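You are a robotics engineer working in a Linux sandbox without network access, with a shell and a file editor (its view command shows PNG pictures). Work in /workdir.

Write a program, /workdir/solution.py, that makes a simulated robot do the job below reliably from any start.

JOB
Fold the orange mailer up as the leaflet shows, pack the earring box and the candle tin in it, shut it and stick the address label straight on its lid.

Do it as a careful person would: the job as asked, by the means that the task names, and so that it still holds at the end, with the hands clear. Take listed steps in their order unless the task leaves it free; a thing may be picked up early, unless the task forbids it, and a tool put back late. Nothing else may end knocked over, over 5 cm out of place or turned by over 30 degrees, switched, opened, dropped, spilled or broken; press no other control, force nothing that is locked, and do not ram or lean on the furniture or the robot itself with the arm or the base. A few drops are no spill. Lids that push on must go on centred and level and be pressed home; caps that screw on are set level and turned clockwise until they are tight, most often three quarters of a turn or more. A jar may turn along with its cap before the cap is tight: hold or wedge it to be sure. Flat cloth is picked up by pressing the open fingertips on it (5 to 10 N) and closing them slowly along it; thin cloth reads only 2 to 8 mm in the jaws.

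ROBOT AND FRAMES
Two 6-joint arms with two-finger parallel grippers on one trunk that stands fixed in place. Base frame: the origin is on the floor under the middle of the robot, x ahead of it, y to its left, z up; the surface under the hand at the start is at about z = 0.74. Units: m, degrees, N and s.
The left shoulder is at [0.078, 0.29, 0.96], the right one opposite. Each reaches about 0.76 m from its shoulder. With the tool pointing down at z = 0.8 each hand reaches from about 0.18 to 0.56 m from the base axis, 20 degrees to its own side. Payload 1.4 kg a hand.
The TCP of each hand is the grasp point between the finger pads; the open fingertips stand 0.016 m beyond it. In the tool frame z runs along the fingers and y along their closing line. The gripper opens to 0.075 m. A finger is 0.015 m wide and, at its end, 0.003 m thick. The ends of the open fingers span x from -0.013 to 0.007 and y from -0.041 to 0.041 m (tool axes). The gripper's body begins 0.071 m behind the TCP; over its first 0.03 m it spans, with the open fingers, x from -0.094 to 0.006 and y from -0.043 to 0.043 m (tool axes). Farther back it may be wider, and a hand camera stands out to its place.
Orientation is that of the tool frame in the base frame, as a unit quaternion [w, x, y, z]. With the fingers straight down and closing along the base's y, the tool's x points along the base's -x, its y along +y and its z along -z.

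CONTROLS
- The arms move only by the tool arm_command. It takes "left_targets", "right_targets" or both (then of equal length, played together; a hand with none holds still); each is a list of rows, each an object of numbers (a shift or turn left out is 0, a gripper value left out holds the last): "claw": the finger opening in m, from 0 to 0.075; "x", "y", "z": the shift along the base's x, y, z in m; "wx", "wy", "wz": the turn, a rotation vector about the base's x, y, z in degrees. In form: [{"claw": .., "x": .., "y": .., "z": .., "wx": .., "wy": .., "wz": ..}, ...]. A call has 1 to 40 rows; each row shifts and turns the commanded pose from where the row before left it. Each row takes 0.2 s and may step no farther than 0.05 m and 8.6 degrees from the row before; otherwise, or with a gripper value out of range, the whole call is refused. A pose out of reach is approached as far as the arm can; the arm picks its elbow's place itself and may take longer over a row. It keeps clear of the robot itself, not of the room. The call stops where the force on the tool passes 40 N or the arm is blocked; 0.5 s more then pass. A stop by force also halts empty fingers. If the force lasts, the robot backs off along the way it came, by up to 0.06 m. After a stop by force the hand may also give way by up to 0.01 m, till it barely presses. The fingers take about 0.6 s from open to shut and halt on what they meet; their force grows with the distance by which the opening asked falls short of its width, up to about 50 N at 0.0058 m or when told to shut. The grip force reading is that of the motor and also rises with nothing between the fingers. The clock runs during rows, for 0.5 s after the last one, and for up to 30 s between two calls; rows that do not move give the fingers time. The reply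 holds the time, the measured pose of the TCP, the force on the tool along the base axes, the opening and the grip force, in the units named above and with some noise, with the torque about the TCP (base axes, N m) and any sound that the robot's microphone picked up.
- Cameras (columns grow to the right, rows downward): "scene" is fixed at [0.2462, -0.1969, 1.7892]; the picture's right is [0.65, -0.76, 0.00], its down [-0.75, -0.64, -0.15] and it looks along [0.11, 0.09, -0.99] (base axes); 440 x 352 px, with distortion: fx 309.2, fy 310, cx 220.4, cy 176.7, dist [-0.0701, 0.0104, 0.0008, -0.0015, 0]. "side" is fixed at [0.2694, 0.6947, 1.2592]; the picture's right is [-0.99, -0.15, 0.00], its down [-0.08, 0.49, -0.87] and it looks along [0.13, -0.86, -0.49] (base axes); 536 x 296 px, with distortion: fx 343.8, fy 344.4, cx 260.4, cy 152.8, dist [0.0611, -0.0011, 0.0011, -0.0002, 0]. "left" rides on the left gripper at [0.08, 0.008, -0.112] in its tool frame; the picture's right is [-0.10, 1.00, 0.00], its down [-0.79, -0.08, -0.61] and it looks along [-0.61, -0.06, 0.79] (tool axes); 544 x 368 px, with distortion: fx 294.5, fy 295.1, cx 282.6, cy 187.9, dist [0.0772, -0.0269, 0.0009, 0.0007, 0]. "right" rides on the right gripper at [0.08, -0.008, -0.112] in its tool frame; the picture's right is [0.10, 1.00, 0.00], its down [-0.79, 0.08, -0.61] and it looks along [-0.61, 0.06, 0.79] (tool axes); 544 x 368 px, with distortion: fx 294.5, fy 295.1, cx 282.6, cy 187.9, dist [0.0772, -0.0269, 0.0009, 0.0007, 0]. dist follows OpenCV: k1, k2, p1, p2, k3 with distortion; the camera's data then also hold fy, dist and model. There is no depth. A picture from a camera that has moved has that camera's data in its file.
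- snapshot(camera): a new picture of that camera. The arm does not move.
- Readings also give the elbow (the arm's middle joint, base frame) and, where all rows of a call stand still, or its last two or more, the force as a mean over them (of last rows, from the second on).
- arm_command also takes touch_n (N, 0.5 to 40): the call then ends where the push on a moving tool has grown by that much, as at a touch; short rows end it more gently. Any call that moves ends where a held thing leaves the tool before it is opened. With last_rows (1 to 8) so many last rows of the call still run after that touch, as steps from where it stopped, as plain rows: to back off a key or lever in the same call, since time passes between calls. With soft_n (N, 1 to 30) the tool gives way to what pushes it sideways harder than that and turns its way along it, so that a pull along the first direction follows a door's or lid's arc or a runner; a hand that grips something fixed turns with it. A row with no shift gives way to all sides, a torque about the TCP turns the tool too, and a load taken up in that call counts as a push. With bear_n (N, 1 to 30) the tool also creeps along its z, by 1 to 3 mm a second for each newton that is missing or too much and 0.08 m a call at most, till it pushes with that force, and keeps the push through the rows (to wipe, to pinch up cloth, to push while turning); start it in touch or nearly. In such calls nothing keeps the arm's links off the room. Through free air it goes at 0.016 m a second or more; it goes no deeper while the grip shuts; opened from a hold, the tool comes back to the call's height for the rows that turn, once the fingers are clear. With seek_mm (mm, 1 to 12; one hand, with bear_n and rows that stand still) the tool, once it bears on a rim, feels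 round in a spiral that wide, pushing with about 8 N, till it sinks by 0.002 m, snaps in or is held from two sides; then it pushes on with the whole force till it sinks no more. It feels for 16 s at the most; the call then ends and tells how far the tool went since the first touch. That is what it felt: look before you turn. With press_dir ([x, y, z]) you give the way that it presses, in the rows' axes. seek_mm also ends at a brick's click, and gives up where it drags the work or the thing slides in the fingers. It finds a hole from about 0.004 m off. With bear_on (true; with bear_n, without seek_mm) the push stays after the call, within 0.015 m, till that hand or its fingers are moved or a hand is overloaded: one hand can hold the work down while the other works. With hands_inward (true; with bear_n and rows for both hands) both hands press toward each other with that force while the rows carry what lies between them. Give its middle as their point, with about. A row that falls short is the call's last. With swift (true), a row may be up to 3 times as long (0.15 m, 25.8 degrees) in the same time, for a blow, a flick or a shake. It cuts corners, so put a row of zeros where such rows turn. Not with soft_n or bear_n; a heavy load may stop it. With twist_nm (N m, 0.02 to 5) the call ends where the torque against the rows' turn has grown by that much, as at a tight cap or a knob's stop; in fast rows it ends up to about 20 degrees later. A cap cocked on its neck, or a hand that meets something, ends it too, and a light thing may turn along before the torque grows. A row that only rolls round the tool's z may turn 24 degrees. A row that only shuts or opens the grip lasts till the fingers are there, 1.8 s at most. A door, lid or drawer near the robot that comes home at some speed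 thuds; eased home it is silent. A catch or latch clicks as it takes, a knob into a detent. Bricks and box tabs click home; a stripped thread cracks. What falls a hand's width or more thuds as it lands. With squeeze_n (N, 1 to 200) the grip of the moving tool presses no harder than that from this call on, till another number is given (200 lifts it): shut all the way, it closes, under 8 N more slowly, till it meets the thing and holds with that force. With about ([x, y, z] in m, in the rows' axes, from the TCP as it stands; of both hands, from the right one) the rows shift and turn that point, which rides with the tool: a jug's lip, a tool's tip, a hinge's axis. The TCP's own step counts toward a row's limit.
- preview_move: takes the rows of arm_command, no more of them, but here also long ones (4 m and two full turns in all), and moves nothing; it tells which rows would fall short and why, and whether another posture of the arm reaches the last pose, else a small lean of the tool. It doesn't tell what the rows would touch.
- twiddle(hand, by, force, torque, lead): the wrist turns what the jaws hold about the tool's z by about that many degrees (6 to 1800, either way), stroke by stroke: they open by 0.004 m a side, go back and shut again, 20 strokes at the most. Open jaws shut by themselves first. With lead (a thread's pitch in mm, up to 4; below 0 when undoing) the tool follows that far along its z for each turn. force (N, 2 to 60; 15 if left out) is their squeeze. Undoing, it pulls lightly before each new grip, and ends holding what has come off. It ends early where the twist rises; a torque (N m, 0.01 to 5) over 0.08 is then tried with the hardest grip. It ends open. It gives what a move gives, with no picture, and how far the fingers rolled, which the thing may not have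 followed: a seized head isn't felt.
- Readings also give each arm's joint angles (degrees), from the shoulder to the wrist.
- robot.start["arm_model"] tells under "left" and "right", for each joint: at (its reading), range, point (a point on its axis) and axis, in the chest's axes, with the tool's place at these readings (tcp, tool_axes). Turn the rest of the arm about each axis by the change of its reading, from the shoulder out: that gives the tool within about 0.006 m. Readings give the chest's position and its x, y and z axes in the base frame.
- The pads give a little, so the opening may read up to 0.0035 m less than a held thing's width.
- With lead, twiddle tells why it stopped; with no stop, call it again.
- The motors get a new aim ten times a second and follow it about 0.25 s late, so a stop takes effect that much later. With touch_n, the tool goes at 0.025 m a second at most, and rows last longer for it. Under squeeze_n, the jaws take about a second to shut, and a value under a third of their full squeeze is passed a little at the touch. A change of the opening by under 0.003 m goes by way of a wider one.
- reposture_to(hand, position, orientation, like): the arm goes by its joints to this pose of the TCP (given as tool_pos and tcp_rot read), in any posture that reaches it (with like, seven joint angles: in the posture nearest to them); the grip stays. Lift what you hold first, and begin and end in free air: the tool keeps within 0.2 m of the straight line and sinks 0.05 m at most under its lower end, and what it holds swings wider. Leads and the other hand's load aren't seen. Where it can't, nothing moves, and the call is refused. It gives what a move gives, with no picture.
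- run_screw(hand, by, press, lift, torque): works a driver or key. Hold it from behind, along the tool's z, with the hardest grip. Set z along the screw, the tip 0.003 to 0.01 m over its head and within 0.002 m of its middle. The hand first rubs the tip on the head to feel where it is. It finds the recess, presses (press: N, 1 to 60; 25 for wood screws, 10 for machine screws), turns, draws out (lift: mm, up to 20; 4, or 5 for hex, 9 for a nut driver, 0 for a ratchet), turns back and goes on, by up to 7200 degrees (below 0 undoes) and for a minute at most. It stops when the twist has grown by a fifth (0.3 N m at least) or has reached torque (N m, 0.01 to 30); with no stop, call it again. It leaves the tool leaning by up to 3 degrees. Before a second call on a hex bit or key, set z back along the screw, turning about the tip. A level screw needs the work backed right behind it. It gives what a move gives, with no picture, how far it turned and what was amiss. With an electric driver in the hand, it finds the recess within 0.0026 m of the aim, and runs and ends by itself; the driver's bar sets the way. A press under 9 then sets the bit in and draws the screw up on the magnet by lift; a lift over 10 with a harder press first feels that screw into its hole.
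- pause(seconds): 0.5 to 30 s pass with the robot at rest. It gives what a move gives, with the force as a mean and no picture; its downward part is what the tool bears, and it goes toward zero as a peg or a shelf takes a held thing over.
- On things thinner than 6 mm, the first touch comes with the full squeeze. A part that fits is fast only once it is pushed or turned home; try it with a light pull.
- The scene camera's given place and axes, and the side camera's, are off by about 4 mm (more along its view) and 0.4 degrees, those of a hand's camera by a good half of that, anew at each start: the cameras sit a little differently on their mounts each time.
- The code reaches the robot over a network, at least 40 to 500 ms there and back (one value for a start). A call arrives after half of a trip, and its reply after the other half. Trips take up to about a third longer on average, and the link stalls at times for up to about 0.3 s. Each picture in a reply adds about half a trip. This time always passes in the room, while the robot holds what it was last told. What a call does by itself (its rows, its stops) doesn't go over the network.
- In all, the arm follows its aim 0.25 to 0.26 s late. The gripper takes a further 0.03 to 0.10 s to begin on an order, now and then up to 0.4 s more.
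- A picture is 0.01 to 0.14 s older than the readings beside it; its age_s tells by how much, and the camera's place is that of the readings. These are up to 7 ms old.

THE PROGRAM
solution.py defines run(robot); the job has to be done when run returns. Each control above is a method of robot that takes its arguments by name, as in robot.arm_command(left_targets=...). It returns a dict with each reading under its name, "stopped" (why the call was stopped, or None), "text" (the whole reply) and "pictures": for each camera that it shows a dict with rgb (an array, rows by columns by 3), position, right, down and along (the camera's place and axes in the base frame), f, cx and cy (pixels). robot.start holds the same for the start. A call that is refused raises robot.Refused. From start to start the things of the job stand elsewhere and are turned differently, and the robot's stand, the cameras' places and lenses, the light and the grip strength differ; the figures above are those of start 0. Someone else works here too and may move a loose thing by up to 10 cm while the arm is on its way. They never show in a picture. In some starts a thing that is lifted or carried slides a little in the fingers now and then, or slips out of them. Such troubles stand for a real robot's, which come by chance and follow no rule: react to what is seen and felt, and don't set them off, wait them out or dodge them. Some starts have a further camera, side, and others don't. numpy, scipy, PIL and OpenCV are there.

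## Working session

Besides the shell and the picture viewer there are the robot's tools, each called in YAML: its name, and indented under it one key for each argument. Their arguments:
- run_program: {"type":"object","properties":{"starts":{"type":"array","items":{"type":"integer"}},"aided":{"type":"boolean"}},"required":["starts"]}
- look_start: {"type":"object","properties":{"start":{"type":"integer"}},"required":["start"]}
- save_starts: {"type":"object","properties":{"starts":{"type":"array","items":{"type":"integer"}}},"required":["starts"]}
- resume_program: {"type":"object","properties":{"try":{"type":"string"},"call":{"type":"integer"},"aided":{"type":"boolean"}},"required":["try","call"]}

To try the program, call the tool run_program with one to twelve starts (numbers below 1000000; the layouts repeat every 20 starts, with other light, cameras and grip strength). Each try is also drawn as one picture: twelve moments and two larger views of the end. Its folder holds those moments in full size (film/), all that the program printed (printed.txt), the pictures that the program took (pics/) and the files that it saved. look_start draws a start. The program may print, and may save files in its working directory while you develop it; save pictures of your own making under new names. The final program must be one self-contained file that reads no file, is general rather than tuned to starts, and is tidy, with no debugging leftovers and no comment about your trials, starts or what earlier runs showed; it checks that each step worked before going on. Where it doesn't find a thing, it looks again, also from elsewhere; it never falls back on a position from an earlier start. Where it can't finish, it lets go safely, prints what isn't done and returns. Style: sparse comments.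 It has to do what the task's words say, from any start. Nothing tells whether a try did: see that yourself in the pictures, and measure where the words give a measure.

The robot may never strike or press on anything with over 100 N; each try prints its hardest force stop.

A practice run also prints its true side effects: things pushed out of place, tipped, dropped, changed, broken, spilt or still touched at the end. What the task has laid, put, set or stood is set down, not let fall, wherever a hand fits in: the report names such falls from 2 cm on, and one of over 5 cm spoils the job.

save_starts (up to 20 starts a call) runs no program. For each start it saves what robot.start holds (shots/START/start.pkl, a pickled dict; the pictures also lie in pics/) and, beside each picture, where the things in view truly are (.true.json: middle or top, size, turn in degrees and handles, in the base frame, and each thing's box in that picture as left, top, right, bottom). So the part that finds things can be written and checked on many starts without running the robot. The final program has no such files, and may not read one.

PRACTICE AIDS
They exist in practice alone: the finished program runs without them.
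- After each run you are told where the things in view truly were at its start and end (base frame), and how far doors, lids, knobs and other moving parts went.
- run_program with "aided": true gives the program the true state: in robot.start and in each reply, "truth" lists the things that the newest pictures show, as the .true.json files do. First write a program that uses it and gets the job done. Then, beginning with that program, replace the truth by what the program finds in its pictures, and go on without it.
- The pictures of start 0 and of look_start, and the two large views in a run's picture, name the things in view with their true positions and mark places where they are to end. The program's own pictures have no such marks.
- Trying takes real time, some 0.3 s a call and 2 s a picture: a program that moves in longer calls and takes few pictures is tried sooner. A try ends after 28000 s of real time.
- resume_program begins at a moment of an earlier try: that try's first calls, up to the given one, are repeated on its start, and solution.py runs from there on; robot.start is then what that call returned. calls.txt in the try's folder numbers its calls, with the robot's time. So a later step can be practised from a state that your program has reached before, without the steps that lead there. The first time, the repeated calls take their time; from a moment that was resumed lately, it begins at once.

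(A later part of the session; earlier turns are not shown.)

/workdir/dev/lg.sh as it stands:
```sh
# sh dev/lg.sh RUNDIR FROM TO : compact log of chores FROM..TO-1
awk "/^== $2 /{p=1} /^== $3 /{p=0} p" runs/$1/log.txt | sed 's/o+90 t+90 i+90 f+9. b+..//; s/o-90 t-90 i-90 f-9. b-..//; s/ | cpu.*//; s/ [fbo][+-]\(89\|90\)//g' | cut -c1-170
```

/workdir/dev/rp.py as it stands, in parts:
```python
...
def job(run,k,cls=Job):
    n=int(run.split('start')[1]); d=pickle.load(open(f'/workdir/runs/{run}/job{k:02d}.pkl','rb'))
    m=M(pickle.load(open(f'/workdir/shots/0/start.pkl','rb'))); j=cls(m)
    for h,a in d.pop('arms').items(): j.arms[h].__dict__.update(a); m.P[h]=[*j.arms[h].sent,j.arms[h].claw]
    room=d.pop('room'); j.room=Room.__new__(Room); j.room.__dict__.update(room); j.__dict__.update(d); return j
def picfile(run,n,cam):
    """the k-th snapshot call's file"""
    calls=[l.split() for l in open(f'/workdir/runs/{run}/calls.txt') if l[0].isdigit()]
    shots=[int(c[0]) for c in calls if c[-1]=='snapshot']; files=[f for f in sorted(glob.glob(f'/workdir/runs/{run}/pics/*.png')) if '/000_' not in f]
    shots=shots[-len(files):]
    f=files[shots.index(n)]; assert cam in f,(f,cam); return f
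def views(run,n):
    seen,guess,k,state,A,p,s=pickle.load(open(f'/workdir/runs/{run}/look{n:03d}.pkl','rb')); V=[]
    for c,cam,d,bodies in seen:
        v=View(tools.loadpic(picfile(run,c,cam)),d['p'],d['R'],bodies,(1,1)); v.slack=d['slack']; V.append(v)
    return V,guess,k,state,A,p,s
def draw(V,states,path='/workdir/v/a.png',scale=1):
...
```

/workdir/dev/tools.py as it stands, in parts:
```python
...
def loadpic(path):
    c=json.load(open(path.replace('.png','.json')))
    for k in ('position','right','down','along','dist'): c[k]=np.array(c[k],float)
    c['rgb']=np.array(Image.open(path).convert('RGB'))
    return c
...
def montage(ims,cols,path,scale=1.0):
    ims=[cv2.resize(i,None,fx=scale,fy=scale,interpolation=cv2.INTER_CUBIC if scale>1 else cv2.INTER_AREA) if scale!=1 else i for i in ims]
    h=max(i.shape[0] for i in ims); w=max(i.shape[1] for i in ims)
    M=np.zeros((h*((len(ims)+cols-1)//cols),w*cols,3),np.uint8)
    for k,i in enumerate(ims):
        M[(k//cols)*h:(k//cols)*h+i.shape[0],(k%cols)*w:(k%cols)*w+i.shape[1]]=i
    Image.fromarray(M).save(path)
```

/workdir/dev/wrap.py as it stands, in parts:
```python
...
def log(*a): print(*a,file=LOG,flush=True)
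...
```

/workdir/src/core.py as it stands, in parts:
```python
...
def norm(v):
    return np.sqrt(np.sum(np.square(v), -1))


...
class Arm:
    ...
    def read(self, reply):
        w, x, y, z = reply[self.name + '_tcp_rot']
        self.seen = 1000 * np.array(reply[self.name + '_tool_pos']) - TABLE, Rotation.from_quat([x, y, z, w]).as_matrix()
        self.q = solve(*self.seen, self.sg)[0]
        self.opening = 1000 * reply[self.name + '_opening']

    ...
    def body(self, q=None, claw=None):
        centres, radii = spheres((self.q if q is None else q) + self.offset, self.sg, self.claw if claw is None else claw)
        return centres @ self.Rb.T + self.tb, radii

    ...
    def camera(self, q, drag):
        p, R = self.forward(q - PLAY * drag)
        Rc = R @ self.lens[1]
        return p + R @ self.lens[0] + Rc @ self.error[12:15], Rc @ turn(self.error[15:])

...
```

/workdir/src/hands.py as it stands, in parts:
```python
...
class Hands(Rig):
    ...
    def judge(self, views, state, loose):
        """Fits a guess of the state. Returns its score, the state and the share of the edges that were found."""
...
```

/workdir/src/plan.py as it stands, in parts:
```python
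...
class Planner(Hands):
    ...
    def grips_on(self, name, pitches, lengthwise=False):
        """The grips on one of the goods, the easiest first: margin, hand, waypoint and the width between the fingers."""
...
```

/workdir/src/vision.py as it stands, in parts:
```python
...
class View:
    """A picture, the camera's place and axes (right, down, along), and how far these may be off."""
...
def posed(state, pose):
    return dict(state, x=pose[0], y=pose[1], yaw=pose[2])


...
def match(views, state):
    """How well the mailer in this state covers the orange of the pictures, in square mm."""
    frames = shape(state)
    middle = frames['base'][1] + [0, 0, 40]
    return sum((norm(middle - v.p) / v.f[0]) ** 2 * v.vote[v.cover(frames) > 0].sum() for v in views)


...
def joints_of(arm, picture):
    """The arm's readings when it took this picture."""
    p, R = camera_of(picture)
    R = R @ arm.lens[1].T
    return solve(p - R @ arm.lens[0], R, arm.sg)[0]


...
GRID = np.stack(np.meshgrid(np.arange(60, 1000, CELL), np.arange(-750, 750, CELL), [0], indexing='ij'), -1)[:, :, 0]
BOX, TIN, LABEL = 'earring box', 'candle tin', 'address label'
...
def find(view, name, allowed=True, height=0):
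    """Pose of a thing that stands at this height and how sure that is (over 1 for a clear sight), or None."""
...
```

```bash
cd /workdir; sh dev/lg.sh 080_start56 12 15 | cut -c1-175 | grep -v "^    .*| ([-0-9 ]*) $" | head -75; cat > /tmp/a.py <<'EOF'
import sys; sys.path.insert(0,'/workdir/dev')
from rp import *
V,guess,k,state,A,p,s=views('080_start56',619)
true=dict(state,**A); true=posed(true,p)
draw(V,[state,true])
j=job('080_start56',15)
for st in (guess,k['before'],true):
    r=j.judge(V,st,['lid','flap','back','wing+','wing-']); print(round(r[0]),round(r[2],2),{n:round(r[1][n]) for n in('lid','flap','back','wing+','wing-','x','y','yaw')},match(V,r[1])/100)
EOF
python /tmp/a.py
```

```text
== 12 the tuck flap call 438 t 773 cpu 50
  AT 438 (439 0 -82) s -1 leeway 29
  LOOK 440 (439 -0 -83)  F86 B84   | true (-2 -4 -0) t+92 t-93 i-86
    444 r(42 64 120) e(-1 1 1) F(0 -0 1) o2.2 | (-0 3 0) L5
    445 r(42 53 120) e(-0 3 1) F(1 4 -1) o2.2 | (-0 -5 0) B86
  LOOK 447 l (438 -1 -82)  F93 B88   | true (-2 -4 -0) B86 L5 t+92 i+88 t-93
    452 l(-25 58 205) e(2 -9 -4)r(-1 0 -1) F(-2 6 -1) o1.4 r(41 54 120) e(2 10 5)r(3 0 -0) F(2 -4 -1) o2.1 | (-2 7 -0) T16
    453 l(-25 49 205) e(1 -4 -5) F(-1 9 1) o1.3 r(41 54 120) e(2 10 5)r(4 0 0) F(1 -4 -0) o2.1 | (-2 7 1) T20
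    454 l(-25 36 202) e(0 -0 -8) F(-0 9 2) o1.1 r(41 54 120) e(1 8 3)r(4 -0 1) F(2 -1 -2) o2.1 | (-1 7 1) B87 T32
    455 l(-25 24 194) e(-0 1 -12)r(1 2 1) F(2 8 2) o1.1 r(41 54 120) e(1 8 2)r(4 -1 1) F(-1 -3 -1) o2.1 | (-0 6 1) T56
    456 l(-25 16 184) e(-2 -13 -21)r(-3 3 -0) F(-0 2 2) o1.6 r(41 54 120) e(1 7 2)r(3 -0 1) F(0 -2 -1) o2.2 | (-1 5 -0) T89
    457 l(-25 11 171) e(-3 -9 -17)r(-2 2 -0) F(0 1 1) o1.6 r(41 54 120) e(-0 7 2)r(3 -0 -0) F(-0 2 0) o2.2 | (-2 5 -0) T96
    458 l(-25 10 158) e(-4 -5 -14)r(-2 2 0) F(0 1 0) o1.6 r(41 54 120) e(-2 5 1)r(2 -0 0) F(1 -0 -1) o2.2 | (-2 5 -1) T107
    459 l(-25 13 145) e(-4 -5 -9)r(-2 1 -0) F(-2 -2 4) o1.6 r(41 54 120) e(-2 4 1)r(2 -0 0) F(0 2 -1) o2.0 | (-2 4 -1) T115
    462 l(-120 -0 200) e(0 0 2) F(2 2 -2) o1.5 r(41 54 120) e(3 5 2) F(1 -1 -0) o2.1 | (2 4 -2) L3 T69
  LOOK 469 l r (447 -2 -83)  F92 B89 T69   | true (-1 -5 -1) T69 t+92 i+88 t-93 i-86
== 13 the right lid wing call 469 t 837 cpu 53
  SHOVE 469 (447 -2 -83) (420 -20 -90)
  LOOK 472 (447 -3 -83)  F86 B88 T69   | true (-1 -4 -1) F90 B88 T69 t+92 t-93 i-86
  LOOK 484 l r (423 -21 -90)  F89 B88 T68   | true (0 -5 -0) T69 t+92 i+88 t-93
  AT 484 (423 -21 -90) s 1 leeway 29
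  LOOK 486 (422 -21 -90)  F85 B88 T69   | true (-0 -4 -0) F89 B88 T69 t-93 i-86
  LOOK 493 r (424 -21 -90)  F92 B88 T69   | true (0 -5 0) F90 B88 i+88 t-93 i-86
    498 r(111 62 112) e(-3 -12 -2)r(-2 0 1) F(-1 2 -1) o2.9 | (0 -4 0) w+8
    499 r(111 41 112) e(-7 -8 1)r(-1 1 1) F(1 5 -0) o2.9 | (0 -5 -1) w+24
    500 r(107 28 112) e(-4 -1 3)r(0 1 1) F(3 6 -1) o2.9 | (0 -5 -1) w+35
    501 r(98 17 112) e(-4 1 6)r(1 1 1) F(2 4 0) o3.1 | (0 -5 -1) w+57
    502 r(86 10 112) e(-5 1 7)r(1 1 1) F(2 3 -2) o2.9 | (0 -5 -1) w+89
    503 r(72 11 112) e(-9 -1 6)r(1 2 2) F(3 -1 -1) o2.9 | (0 -4 0) L-1 w+113
    504 r(57 19 112) e(-6 2 8)r(1 2 1) F(3 -2 2) o2.9 | (0 -4 0) w+132
    505 r(44 31 112) e(-3 6 9)r(2 2 0) F(2 -2 0) o2.9 | (0 -4 0) L-4 w+150
    506 r(36 44 112) e(1 10 11)r(2 1 -1) F(3 -4 2) o2.9 | (0 -4 0) w+158
    507 r(34 52 112) e(2 10 11)r(2 1 -2) F(1 -4 0) o2.9 | (0 -3 0) L-8 w+165
    509 r(135 -25 130) e(-2 2 4)r(1 1 0) F(-1 2 -1) o3.0 | (0 -3 0) B84 w+99 i-87
  LOOK 516 l r (427 -21 -89)  F89 B83 T67  w+99  | true (0 -5 -1) T69 t+91 i+88 w+99 t-92 i-87
  AT 516 (427 -21 -89) s 1 leeway 29
  LOOK 518 (426 -21 -89)  F85 B83 T67  w+100  | true (-0 -4 -1) F90 B84 L-1 T69 w+99 t-92 i-87
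  LOOK 525 r (427 -21 -89)  F94 B83 T68  w+100  | true (0 -5 -1) F90 B84 t+91 i+88 t-92 i-87
    528 r(88 28 112) e(0 -0 1) F(0 -1 1) o1.4 | (0 -5 0) t-92
    529 r(72 11 112) e(-17 -5 8)r(1 2 3) F(2 -2 2) o1.4 | (0 -5 0) L-1
    530 r(57 19 112) e(-15 3 16)r(2 3 2) F(2 -4 2) o1.7 | (0 -5 0) w+103
    531 r(44 31 112) e(-13 5 18)r(3 3 2) F(1 -4 2) o1.5 | (0 -5 0) L-9 w+118
    532 r(36 44 112) e(-10 5 19)r(3 2 1) F(0 -5 2) o1.5 | (0 -5 0) L-14 w+128
    533 r(34 52 112) e(-12 5 19)r(3 3 1) F(-1 -5 -0) o1.8 | (0 -5 0) L-18 w+134
    535 r(135 -25 130) e(-1 2 4) F(-1 2 -2) o1.7 | (0 -4 0) w+80 t-91 i-88
  LOOK 542 l r (431 -23 -89)  F89 B81 T61  w+104  | true (-2 -8 -0) T69 t+91 i+88 w+80 t-91
== 14 the left lid wing call 542 t 969 cpu 58
  SHOVE 542 (431 -23 -89) (420 80 -80)
  LOOK 545 (428 -22 -89)  F85 B79 T61  w+104  | true (-1 -5 0) F90 B84 L-8 T69 t+91 t-91 i-88
    552 l(-55 -60 85) e(2 -2 1) F(0 -1 -2) o26.4 | (-1 -5 0) L-8
  LOOK 557 l r (420 80 -80)  F90 B80 T64  w+103  | true (-0 -5 0) T69 t+91 i+88 w+80 t-91 i-88
  AT 557 (420 80 -80) s -1 leeway 20
  LOOK 559 (420 78 -80)  F90 B79 T65  w+103  | true (-2 -5 0) F90 B84 L-8 T69 t+91 i+88 w+80 t-91
  LOOK 567 l (421 81 -80)  F90 B79 T65  w+102  | true (-0 -5 -0) F90 B84 t+91 i+88 w+80 t-91 i-88
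    572 l(-111 80 112) e(3 -10 -4)r(-3 0 -1) F(0 6 -2) o1.4 | (-0 -5 -0) w-6
    573 l(-111 41 112) e(4 -6 -1)r(-1 -1 -1) F(-0 6 0) o1.4 | (-2 -6 1) t+91 i+89 w-21
    574 l(-107 28 112) e(4 -2 1) F(-3 4 -1) o1.4 | (-2 -6 1) w-39
    575 l(-98 17 112) e(3 2 2) F(-3 3 1) o1.4 | (-2 -6 1) w-58
    576 l(-86 10 112) e(4 3 4) F(-1 2 -1) o1.4 | (-1 -6 1) w-89
    577 l(-72 11 112) e(8 -0 2)r(0 -1 -1) F(-3 -2 1) o1.4 | (-1 -6 -0) L-1 w-114
    578 l(-57 19 112) e(6 4 4) F(-4 -3 0) o1.4 | (-1 -6 -0) L-4 w-135
    579 l(-44 31 112) e(4 9 8)r(2 -1 0) F(-3 -3 -0) o1.7 | (-1 -6 -0) w-151
    580 l(-36 44 112) e(1 11 9)r(2 -1 1) F(-2 -4 -0) o1.4 | (-0 -5 -0) w-163
    582 l(-135 -25 130) e(3 5 5)r(1 -0 0) F(0 1 -3) o1.7 | (-0 -5 -0) w-98
  LOOK 589 l r (421 79 -80)  F94 B83 T68  w+84  w-98 | true (-1 -4 -0) F90 T69 t+90 i+89 w+80 t-91 w-98
764 0.61 {'lid': 102, 'flap': 73, 'back': 79, 'wing+': 90, 'wing-': 90, 'x': 420, 'y': 82, 'yaw': -79} 388.62762145815395
413 0.45 {'lid': -5, 'flap': 81, 'back': 82, 'wing+': 83, 'wing-': 103, 'x': 420, 'y': 81, 'yaw': -79} 265.97794076022103
565 0.47 {'lid': 13, 'flap': 91, 'back': 82, 'wing+': 83, 'wing-': 99, 'x': 419, 'y': 81, 'yaw': -79} 379.2996966491139
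```

View /workdir/v/a.png

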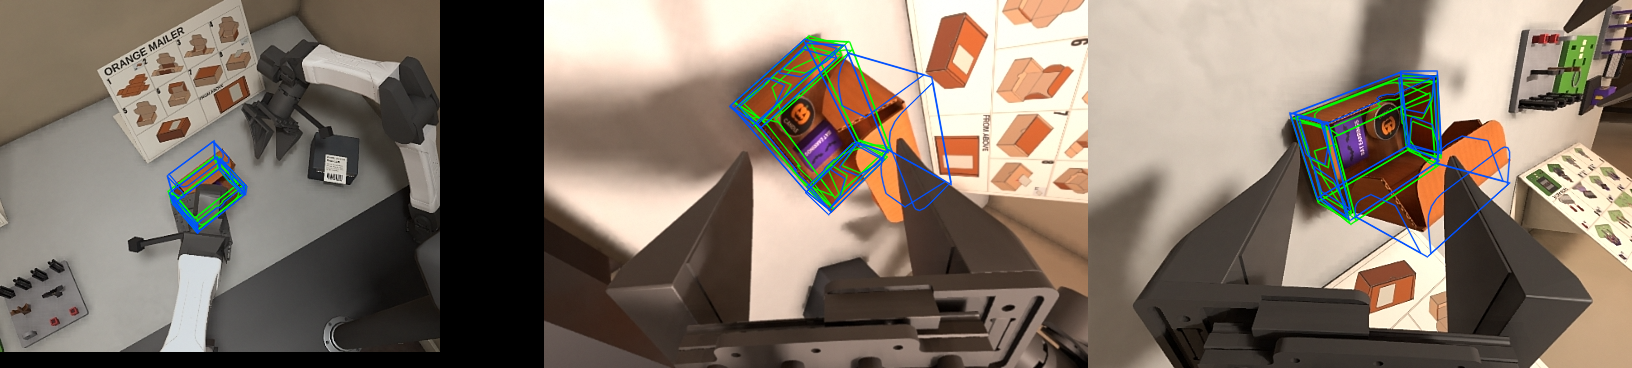

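```bash
cd /workdir; for d in runs/080_* runs/079_* runs/074_*; do python - $d <<'EOF'
import sys,re
d=sys.argv[1]; t=open(d+'/log.txt').read()
m=re.search(r'== 13.*?(== 15|$)',t,re.S)
if m:
    o=[]
    for l in m[0].split('\n'):
        k=re.match(r' +\d+ (r\(34 5. 112|r\(135 -25|l\(-135 -25|l\(-36 44)[^)]*\) e(\(.*?\)).*?F(\(.*?\)).*\|.*?\) (.*)',l)
        if k: o.append((k[2]+k[3] if '135' not in k[1] else '->')+' '+' '.join(x for x in k[4].split() if x[0] in 'wL'))
    print(d[5:].replace('start',''),*o)
EOF
done; sh dev/lg.sh 080_start32 1 2 | grep -v "^    " | head -14;  sh dev/lg.sh 080_start32 6 8 | cut -c1-150 | awk 'NR>12 && NR<28 || /^ +4(1[5-9]|2[0-3]) |LOOK 4[123]/'
```

```text
080_28 (5 13 12)(1 -4 -2) L-9 -> w+103 (-2 10 12)(-2 -2 0) w-159 -> w-94
080_30 (6 13 13)(0 -3 1) L-10 -> w+100 (-3 7 11)(-2 -2 2) L-6 w-157 -> w-94
080_31 (4 11 7)(2 -4 1) L-7 w+172 -> w+103 (-1 8 9)(-2 -3 1) w-162 -> w-97
080_32 (5 11 9)(1 -4 0) L-8 -> w+103 (-2 9 9)(-3 -3 3) w-158 -> w-94
080_33 (5 12 9)(2 -5 1) L-9 w+170 -> w+102 (0 8 12)(-2 -4 -0) L-6 w-159 -> w-95
080_42 (4 11 6)(1 -5 -1) L-9 w+172 -> w+103 (-1 11 6)(-3 -3 1) w-165 -> w-99
080_45 (2 12 12)(-1 -3 -1) L-8 -> w+103 (1 8 13)(-2 -2 1) w-164 -> w-98
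080_56 (2 10 11)(1 -4 0) L-8 w+165 -> w+99 (-12 5 19)(-1 -5 -0) L-18 w+134 -> w+80 (1 11 9)(-2 -4 -0) w-163 -> w-98
079_27 (2 11 8)(0 -5 0) L-8 -> w+103 (-4 8 10)(-2 -4 0) w-159 -> w-95
079_28 (3 12 15)(1 -4 -0) L-8 w+172 -> w+103 (-4 4 5)(-3 -4 2) w-154 -> w-92
079_29 (5 12 20)(1 -4 -0) L-9 w+169 -> w+102 (-5 5 12)(-3 -4 0) L-6 w-154 -> w-92
079_44 (5 10 20)(0 -3 0) L-9 -> w+100 (-1 4 13)(-2 -3 0) w-152 -> w-91
079_45 (4 11 12)(2 -3 2) L-7 w+172 -> w+103 (-0 9 13)(-1 -4 1) L-6 w-166 -> w-99
079_54 (3 11 17)(0 -3 1) L-9 -> w+101 (-1 10 8)(-3 -4 1) L-6 w-164 -> w-98
074_20 (2 11 17)(0 -1 -1) L-7 w+172 -> w+103 (-5 5 2)(-2 -3 1) L-5 w-160 -> w-95
074_21 (3 9 7)(1 -3 1) L-8 -> w+103 (-0 10 8)(-2 -4 1) L-6 w-161 -> w-97
074_22 (6 11 12)(0 -5 -2) L-9 -> w+102 (-2 4 12)(-2 -1 0) w-153 -> w-92
074_24 (4 10 13)(0 -3 -0) L-8 -> w+103 (-2 10 12)(-3 -4 -1) L-6 w-157 -> w-94
074_26 (5 13 8)(1 -6 1) L-9 -> w+103 (-4 8 12)(-2 -4 2) w-155 -> w-92
074_34 (3 12 17)(1 -4 1) L-8 w+167 -> w+101 (-3 9 13)(-1 -3 0) L-6 w-158 -> w-94
== 1 raising the back wall call 49 t 76 cpu 6
  TROUBLE 52 the earring box is not where it was
  SEEK 65 earring box (270 222 23) (275 220 8 23 0)
  TROUBLE 68 the earring box is not where it was
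  SEEK 81 earring box (270 222 23) (275 220 8 23 0)
  TROUBLE 84 the earring box is not where it was
  SEEK 97 earring box (270 222 23) (275 220 8 23 0)
  TROUBLE 100 the earring box is not where it was
  SEEK 113 earring box (270 222 24) (275 220 8 23 0)
  TROUBLE 113 the earring box could not be set aside
  LOOK 118 l r (404 -3 -41) ob  | true (4 0 -1) 
  TROUBLE 121 the earring box is not where it was
  SEEK 134 earring box (270 222 23) (275 220 8 23 0)
  SHOVE 150 (404 -3 -41) (380 20 -10)
    312 l(-43 -52 19) e(3 -0 3) F(-0 -2 2) o2.1 | (7 3 -1) F90 B70
    313 l(-43 -52 19) e(2 -1 1) F(2 -1 12) o2.1 | (7 3 -1) 
  LOOK 315 r (404 74 -91)  F90 B70 L5 f+92 b+86 f-95 | true (4 4 -1) F90 B70 L5 f+93 b+86 f-94 b-88
    317 r(216 -30 5) e(0 1 0) F(-1 -1 1) o2.4 l(-46 -51 46) e(3 3 3) F(1 3 -2) o2.1 | (4 6 -1) t15 F75
    318 r(204 -30 4) e(-3 3 1) F(3 -1 0) o2.1 | (1 6 -1) t14 
    319 r(199 -30 19) e(-4 1 3) F(3 1 -1) o2.1 l(-46 -51 19) e(-1 -1 0) F(-2 -2 16) o2.1 | (-1 5 -1) F90 o+8 t+8 i+8
    320 r(107 -5 105) e(-6 -4 0)r(-1 1 1) F(2 -1 -1) o2.5 | (-1 5 -1) o+75
    321 r(215 -5 52) e(-1 -0 1) F(0 -2 1) o2.5 | (-1 5 -1) o+34 t+1 i+1
    322 r(108 56 102) e(5 -6 -10)r(-2 -2 -0) F(0 5 -1) o2.3 | (-1 5 0) B84
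    324 r(215 -5 52) e(0 2 -1) F(-1 2 -2) o2.6 | (-1 5 0) B72
  LOOK 326 r (405 77 -91)  F92 B73 L5 o+33 f+92 b+86 f-95 | true (2 4 -0) F90 B72 f+93 o+34 f-94 b-88
    327 r(38 34 66) e(1 -0 -4) F(2 -2 4) o56.3 | (2 4 -0) b+97 t+63 i+38
    328 r(43 37 32) e(-3 -1 -0) F(2 -0 3) o50.5 | (2 4 -0) b+94 t+57 i+80
    329 r(77 37 27) e(0 3 2) F(2 0 -1) o10.4 | (2 4 -0) t+53 i+123
    330 r(79 37 14) e(-3 4 14)r(2 0 -0) F(4 -5 10) o16.7 | (2 4 -1) t+44
  LOOK 416 l r (410 53 -90)  F89 B83 L7 t+88 i+92 f+93 b+87 f-94 | true (3 4 -1) F89 L6 t+88 i+91 f-93 b-88
    422 l(-269 -64 27) e(0 0 -1) F(0 -1 1) o72.2 | (3 4 -1) 
    423 l(-283 -56 4) e(3 -1 1) F(2 -1 2) o72.2 | (3 4 -1) 
```

```bash
cd /workdir; grep -n "^ *4[23][0-9] \|! 4[23]\|SEEK 4\|SEEK 1[34]\|^ *1[34][0-9] " runs/080_start32/log.txt | cut -c1-150 | head -36; cat > /tmp/a.py <<'EOF'
import sys; sys.path.insert(0,'/workdir/dev')
from rp import *
r='080_start32'
calls=[l.split() for l in open(f'/workdir/runs/{r}/calls.txt') if l[0].isdigit()]
print([int(c[0]) for c in calls if c[-1]=='snapshot' and 416<int(c[0])<440])
ims=[tools.loadpic(picfile(r,n,'left'))['rgb'] for n in (52,419)]
tools.montage(ims,2,'/workdir/v/a.png')
j=job(r,1)
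for m,h,w,wd in j.grips_on(BOX,(10,22,34,46),True)[:6]: print(round(m),h,w.R[:,2],wd)
EOF
python /tmp/a.py
```

```text
2:  SEEK 49 earring box (271 223 23) (275 220 8 23 0)
3:  SEEK 49 candle tin (354 334 10) (358 330 8 79 0)
4:  SEEK 49 address label (485 -412 -69) (485 -417 75 -69 0)
18:  SEEK 134 earring box (270 222 23) (275 220 8 23 0)
19:    140 l(-257 85 30) e(2 0 1) F(0 1 1) o74.9 | (4 0 -1) 
20:    141 l(-247 80 4) e(2 1 0) F(-0 2 2) o74.9 | (4 0 -1) 
21:    142 l(-247 80 4) e(1 -0 -0) F(-1 -0 2) o54.7 | (4 0 -1) 
22:    143 l(-247 80 42) e(3 1 2) F(1 1 -1) o54.7 | (4 0 -1) 
23:    147 l(-437 275 24) e(0 -0 1) F(0 -0 1) o54.7 | (4 0 -1) 
24:    148 l(-437 275 4) e(-1 -5 1) F(-0 -2 7) o54.7 | (4 0 -1) 
25:    149 l(-437 275 4) e(-2 -1 2) F(-1 -0 1) o64.0 | (4 0 -1) 
204:    422 l(-269 -64 27) e(0 0 -1) F(0 -1 1) o72.2 | (3 4 -1) 
205:  ! 423 stopped in row 4 (left hand): the force on the tool passed its limit at 40 N (the readings are from after the stop); the commanded pose is
206:    423 l(-283 -56 4) e(3 -1 1) F(2 -1 2) o72.2 | (3 4 -1) 
208:  SEEK 429 candle tin (354 334 -0) (358 330 8 79 0)
209:    434 l(-269 -64 27) e(0 0 0) F(0 1 0) o71.8 | (3 4 -1) 
210:  ! 435 stopped in row 4 (left hand): the force on the tool passed its limit at 40 N (the readings are from after the stop); the commanded pose is
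211:    435 l(-283 -56 4) e(1 -3 1) F(1 0 3) o71.7 | (3 4 -1) 
213:  SEEK 441 candle tin (354 335 7) (358 330 8 79 0)
[419, 426, 429, 432, 438]Traceback (most recent call last):
  File "/tmp/a.py", line 6, in <module>
    ims=[tools.loadpic(picfile(r,n,'left'))['rgb'] for n in (52,419)]
                       ~~~~~~~^^^^^^^^^^^^
  File "/workdir/dev/rp.py", line 17, in picfile
    f=files[shots.index(n)]; assert cam in f,(f,cam); return f
                                    ^^^^^^^^
AssertionError: ('/workdir/runs/080_start32/pics/277_scene.png', 'left')
```

View /workdir/v/a.png

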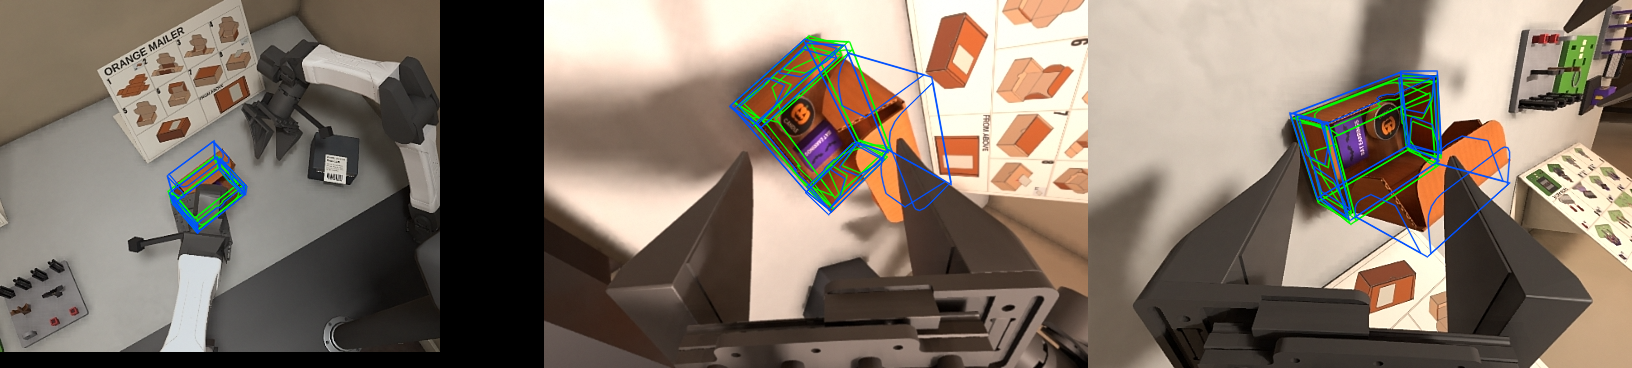

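```bash
cd /workdir; ls runs/080_start32/pics/*.png | wc -l; ls runs/080_start32/pics/*.png | sed -n '1,8p;$p'; grep -c snapshot runs/080_start32/calls.txt; cat > /tmp/a.py <<'EOF'
import sys; sys.path.insert(0,'/workdir/dev')
from rp import *
r='080_start32'
calls=[l.split() for l in open(f'/workdir/runs/{r}/calls.txt') if l[0].isdigit()]
shots=[int(c[0]) for c in calls if c[-1]=='snapshot']
ims=[]
for n in (52,137):
    f=glob.glob(f'/workdir/runs/{r}/pics/%03d_*.png'%(shots.index(n)+1)); print(f); ims.append(tools.loadpic(f[0])['rgb'])
tools.montage(ims,2,'/workdir/v/a.png')
j=job(r,1)
for m,h,w,wd in j.grips_on(BOX,(10,22,34,46),True)[:6]: print(round(m),h,w.R[:,2],wd)
EOF
python /tmp/a.py
```

```text
292
runs/080_start32/pics/000_left.png
runs/080_start32/pics/000_right.png
runs/080_start32/pics/000_scene.png
runs/080_start32/pics/000_side.png
runs/080_start32/pics/002_scene.png
runs/080_start32/pics/003_scene.png
runs/080_start32/pics/007_left.png
runs/080_start32/pics/010_left.png
runs/080_start32/pics/994_scene.png
288
[]Traceback (most recent call last):
  File "/tmp/a.py", line 8, in <module>
    f=glob.glob(f'/workdir/runs/{r}/pics/%03d_*.png'%(shots.index(n)+1)); print(f); ims.append(tools.loadpic(f[0])['rgb'])
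                                                                                                             ~^^^
IndexError: list index out of range
```

```bash
cd /workdir; sed -i "s|sorted(glob.glob(f'/workdir/runs/{run}/pics/\*.png'))|sorted(glob.glob(f'/workdir/runs/{run}/pics/*.png'),key=lambda f:int(f.split('/')[-1].split('_')[0]))|" dev/rp.py; cat > /tmp/a.py <<'EOF'
import sys; sys.path.insert(0,'/workdir/dev')
from rp import *
r='080_start32'
ims=[tools.loadpic(picfile(r,n,'left'))['rgb'] for n in (52,137)]
tools.montage(ims,2,'/workdir/v/a.png')
j=job(r,1)
for m,h,w,wd in j.grips_on(BOX,(10,22,34,46),True)[:6]: print(round(m),h,w.R[:,2],wd)
EOF
python /tmp/a.py
```

```text
24 left [ 0.1 -0.3 -0.9] 56
23 left [ 0.1 -0.2 -1. ] 56
17 right [-0.2  0.5 -0.8] 56
16 left [ 0.2 -0.5 -0.8] 56
7 left [ 0.3 -0.7 -0.7] 56
0 left [ 0.2  0.1 -1. ] 40
```

View /workdir/v/a.png

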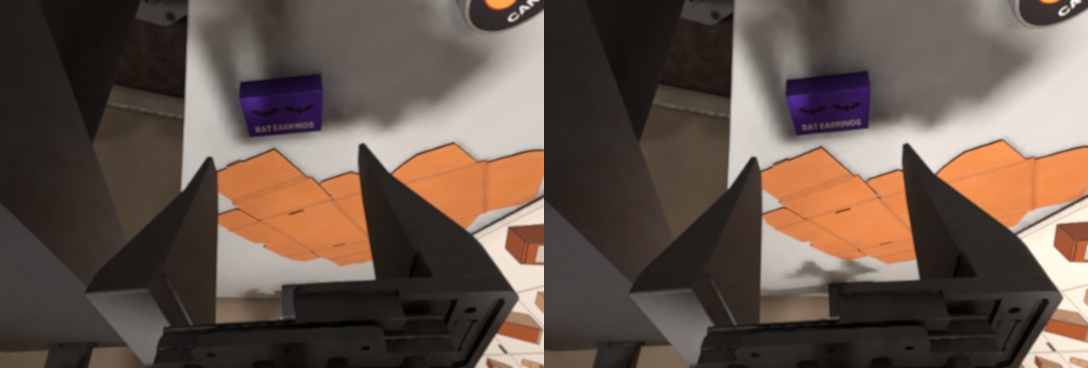

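```bash
cd /workdir; sed -n '/^def scan/,/^def find(/p' src/vision.py; cat > /tmp/a.py <<'EOF'
import sys; sys.path.insert(0,'/workdir/dev')
from rp import *
import vision
r='080_start32'; j=job(r,1); a=j.arms['left']
np.set_printoptions(precision=2)
sc,hg=vision.scan,vision.hug
def scan(*x): o=sc(*x); print('scan',o); return o
def hug(*x): o=hg(*x); print('hug',o); return o
vision.scan,vision.hug=scan,hug
for n in (52,68,137):
    pic=tools.loadpic(picfile(r,n,'left')); q=joints_of(a,pic)
    v=View(pic,*a.camera(q,np.zeros(6)),[a.body(q,75)],(.7,.12))
    print(n,find(v,BOX,norm(GRID[...,:2]-j.things[BOX][:2])<25),find(v,BOX,norm(GRID[...,:2]-j.things[BOX][:2])<125))
EOF
python /tmp/a.py
```

```text
def scan(view, cue, z, pattern, size, yaws, allowed=True):
    """The pose at which the cue, seen from above at height z, best follows the pattern (+1 high, -1 low)."""
    half = int(size / CELL)
    top = np.pad(view.at(cue, view.project(GRID + [0, 0, z]), 0), half)
    local = GRID[:2 * half + 1, :2 * half + 1] - GRID[half, half]
    best = -np.inf, None
    for yaw in yaws:
        kernel = pattern(local @ rz(yaw)).astype(np.float32)
        kernel /= np.where(kernel > 0, (kernel > 0).sum(), (kernel < 0).sum())
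        score = np.where(allowed, cv2.matchTemplate(top, kernel, cv2.TM_CCORR), -9)
        i, j = np.unravel_index(score.argmax(), score.shape)
        best = max(best, (score[i, j], (*GRID[i, j, :2], yaw)))
    return np.array(best[1]), best[0]


def hug(view, cue, corners, pose, plane=(EYE, np.zeros(3))):
    """Shifts and turns a convex thing until the cue drops most across its outline. Returns the pose and that drop.

    A fourth entry of the pose adds so many percent to the thing's distance from the camera.
    """
    def drop(pose, depth):
        R, t = place(pose)
        points = (corners @ R.T + t) @ plane[0].T + plane[1]
        points += sum(pose[3:]) / 100 * (points.mean(0) - view.p)
        hull = cv2.convexHull(view.project(points).astype(np.float32))[:, 0]
        side = np.roll(hull, -1, 0) - hull
        length = norm(side) + 1e-6
        out = side[:, ::-1] * [1, -1] / length[:, None] * max(0.8, depth * view.f[0] / norm(points[0] - view.p))
        rim = hull + side * np.linspace(0.08, 0.92, 9)[:, None, None]
        step = np.tanh(view.at(cue, rim - out) - view.at(cue, rim + out)) * view.at(view.open, rim, 0)
        return np.nan_to_num(step).mean(0) @ length / length.sum()

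    moves = np.diag([1, 1, 1.5, 1][:len(pose)])
    for depth, step in ((4, 3), (2, 1.2), (1, 0.5), (0.7, 0.2)):
        for _ in range(12):
            tries = pose + step * np.r_[0 * moves[:1], moves, -moves]
            scores = [drop(p, depth) for p in tries]
            if max(scores) < scores[0] + 1e-5:
                break
            pose = tries[np.argmax(scores)]
    return pose, drop(pose, 2)


def find_mailer(view, state, yaws):
    """The state moved to where the picture shows the mailer's silhouette, or None."""
    R, t = place(pose_of(state))
    local = GRID[:201, :201] - GRID[100, 100]
    chart = hidden(view, shape(state), local.reshape(-1, 3) @ R.T + t - [0, 0, 2], -1).reshape(201, 201).astype(np.uint8)
    chart = 2.0 * chart - cv2.dilate(chart, disc(4))
    pattern = lambda p: chart[tuple(np.clip(p[..., :2] / CELL + 100.5, 0, 200).astype(int).transpose(2, 0, 1))]
    pose, score = scan(view, view.vote, 0, pattern, 285, yaws)
    return posed(state, pose) if score > 0.5 else None


def find(view, name, allowed=True, height=0):
scan (array([267., 228.,  30.]), np.float32(1.1165462))
hug (array([270.9 , 220.5 ,  23.55]), np.float32(0.89090425))
scan (array([267., 228.,  30.]), np.float32(1.1165462))
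hug (array([270.9 , 220.5 ,  23.55]), np.float32(0.89090425))
52 (array([270.9 , 220.5 ,  23.55]), np.float32(1.595066)) (array([270.9 , 220.5 ,  23.55]), np.float32(1.595066))
scan (array([267., 231.,  30.]), np.float32(1.124964))
hug (array([266.3, 232.3,  24.6]), np.float32(0.4060272))
scan (array([267., 231.,  30.]), np.float32(1.124964))
hug (array([266.3, 232.3,  24.6]), np.float32(0.4060272))
68 (array([266.3, 232.3,  24.6]), np.float32(0.73823124)) (array([266.3, 232.3,  24.6]), np.float32(0.73823124))
scan (array([267., 231.,  30.]), np.float32(1.1172676))
hug (array([266.7, 231.6,  23.4]), np.float32(0.40786603))
scan (array([267., 231.,  30.]), np.float32(1.1172676))
hug (array([266.7, 231.6,  23.4]), np.float32(0.40786603))
137 (array([266.7, 231.6,  23.4]), np.float32(0.7415746)) (array([266.7, 231.6,  23.4]), np.float32(0.7415746))
```

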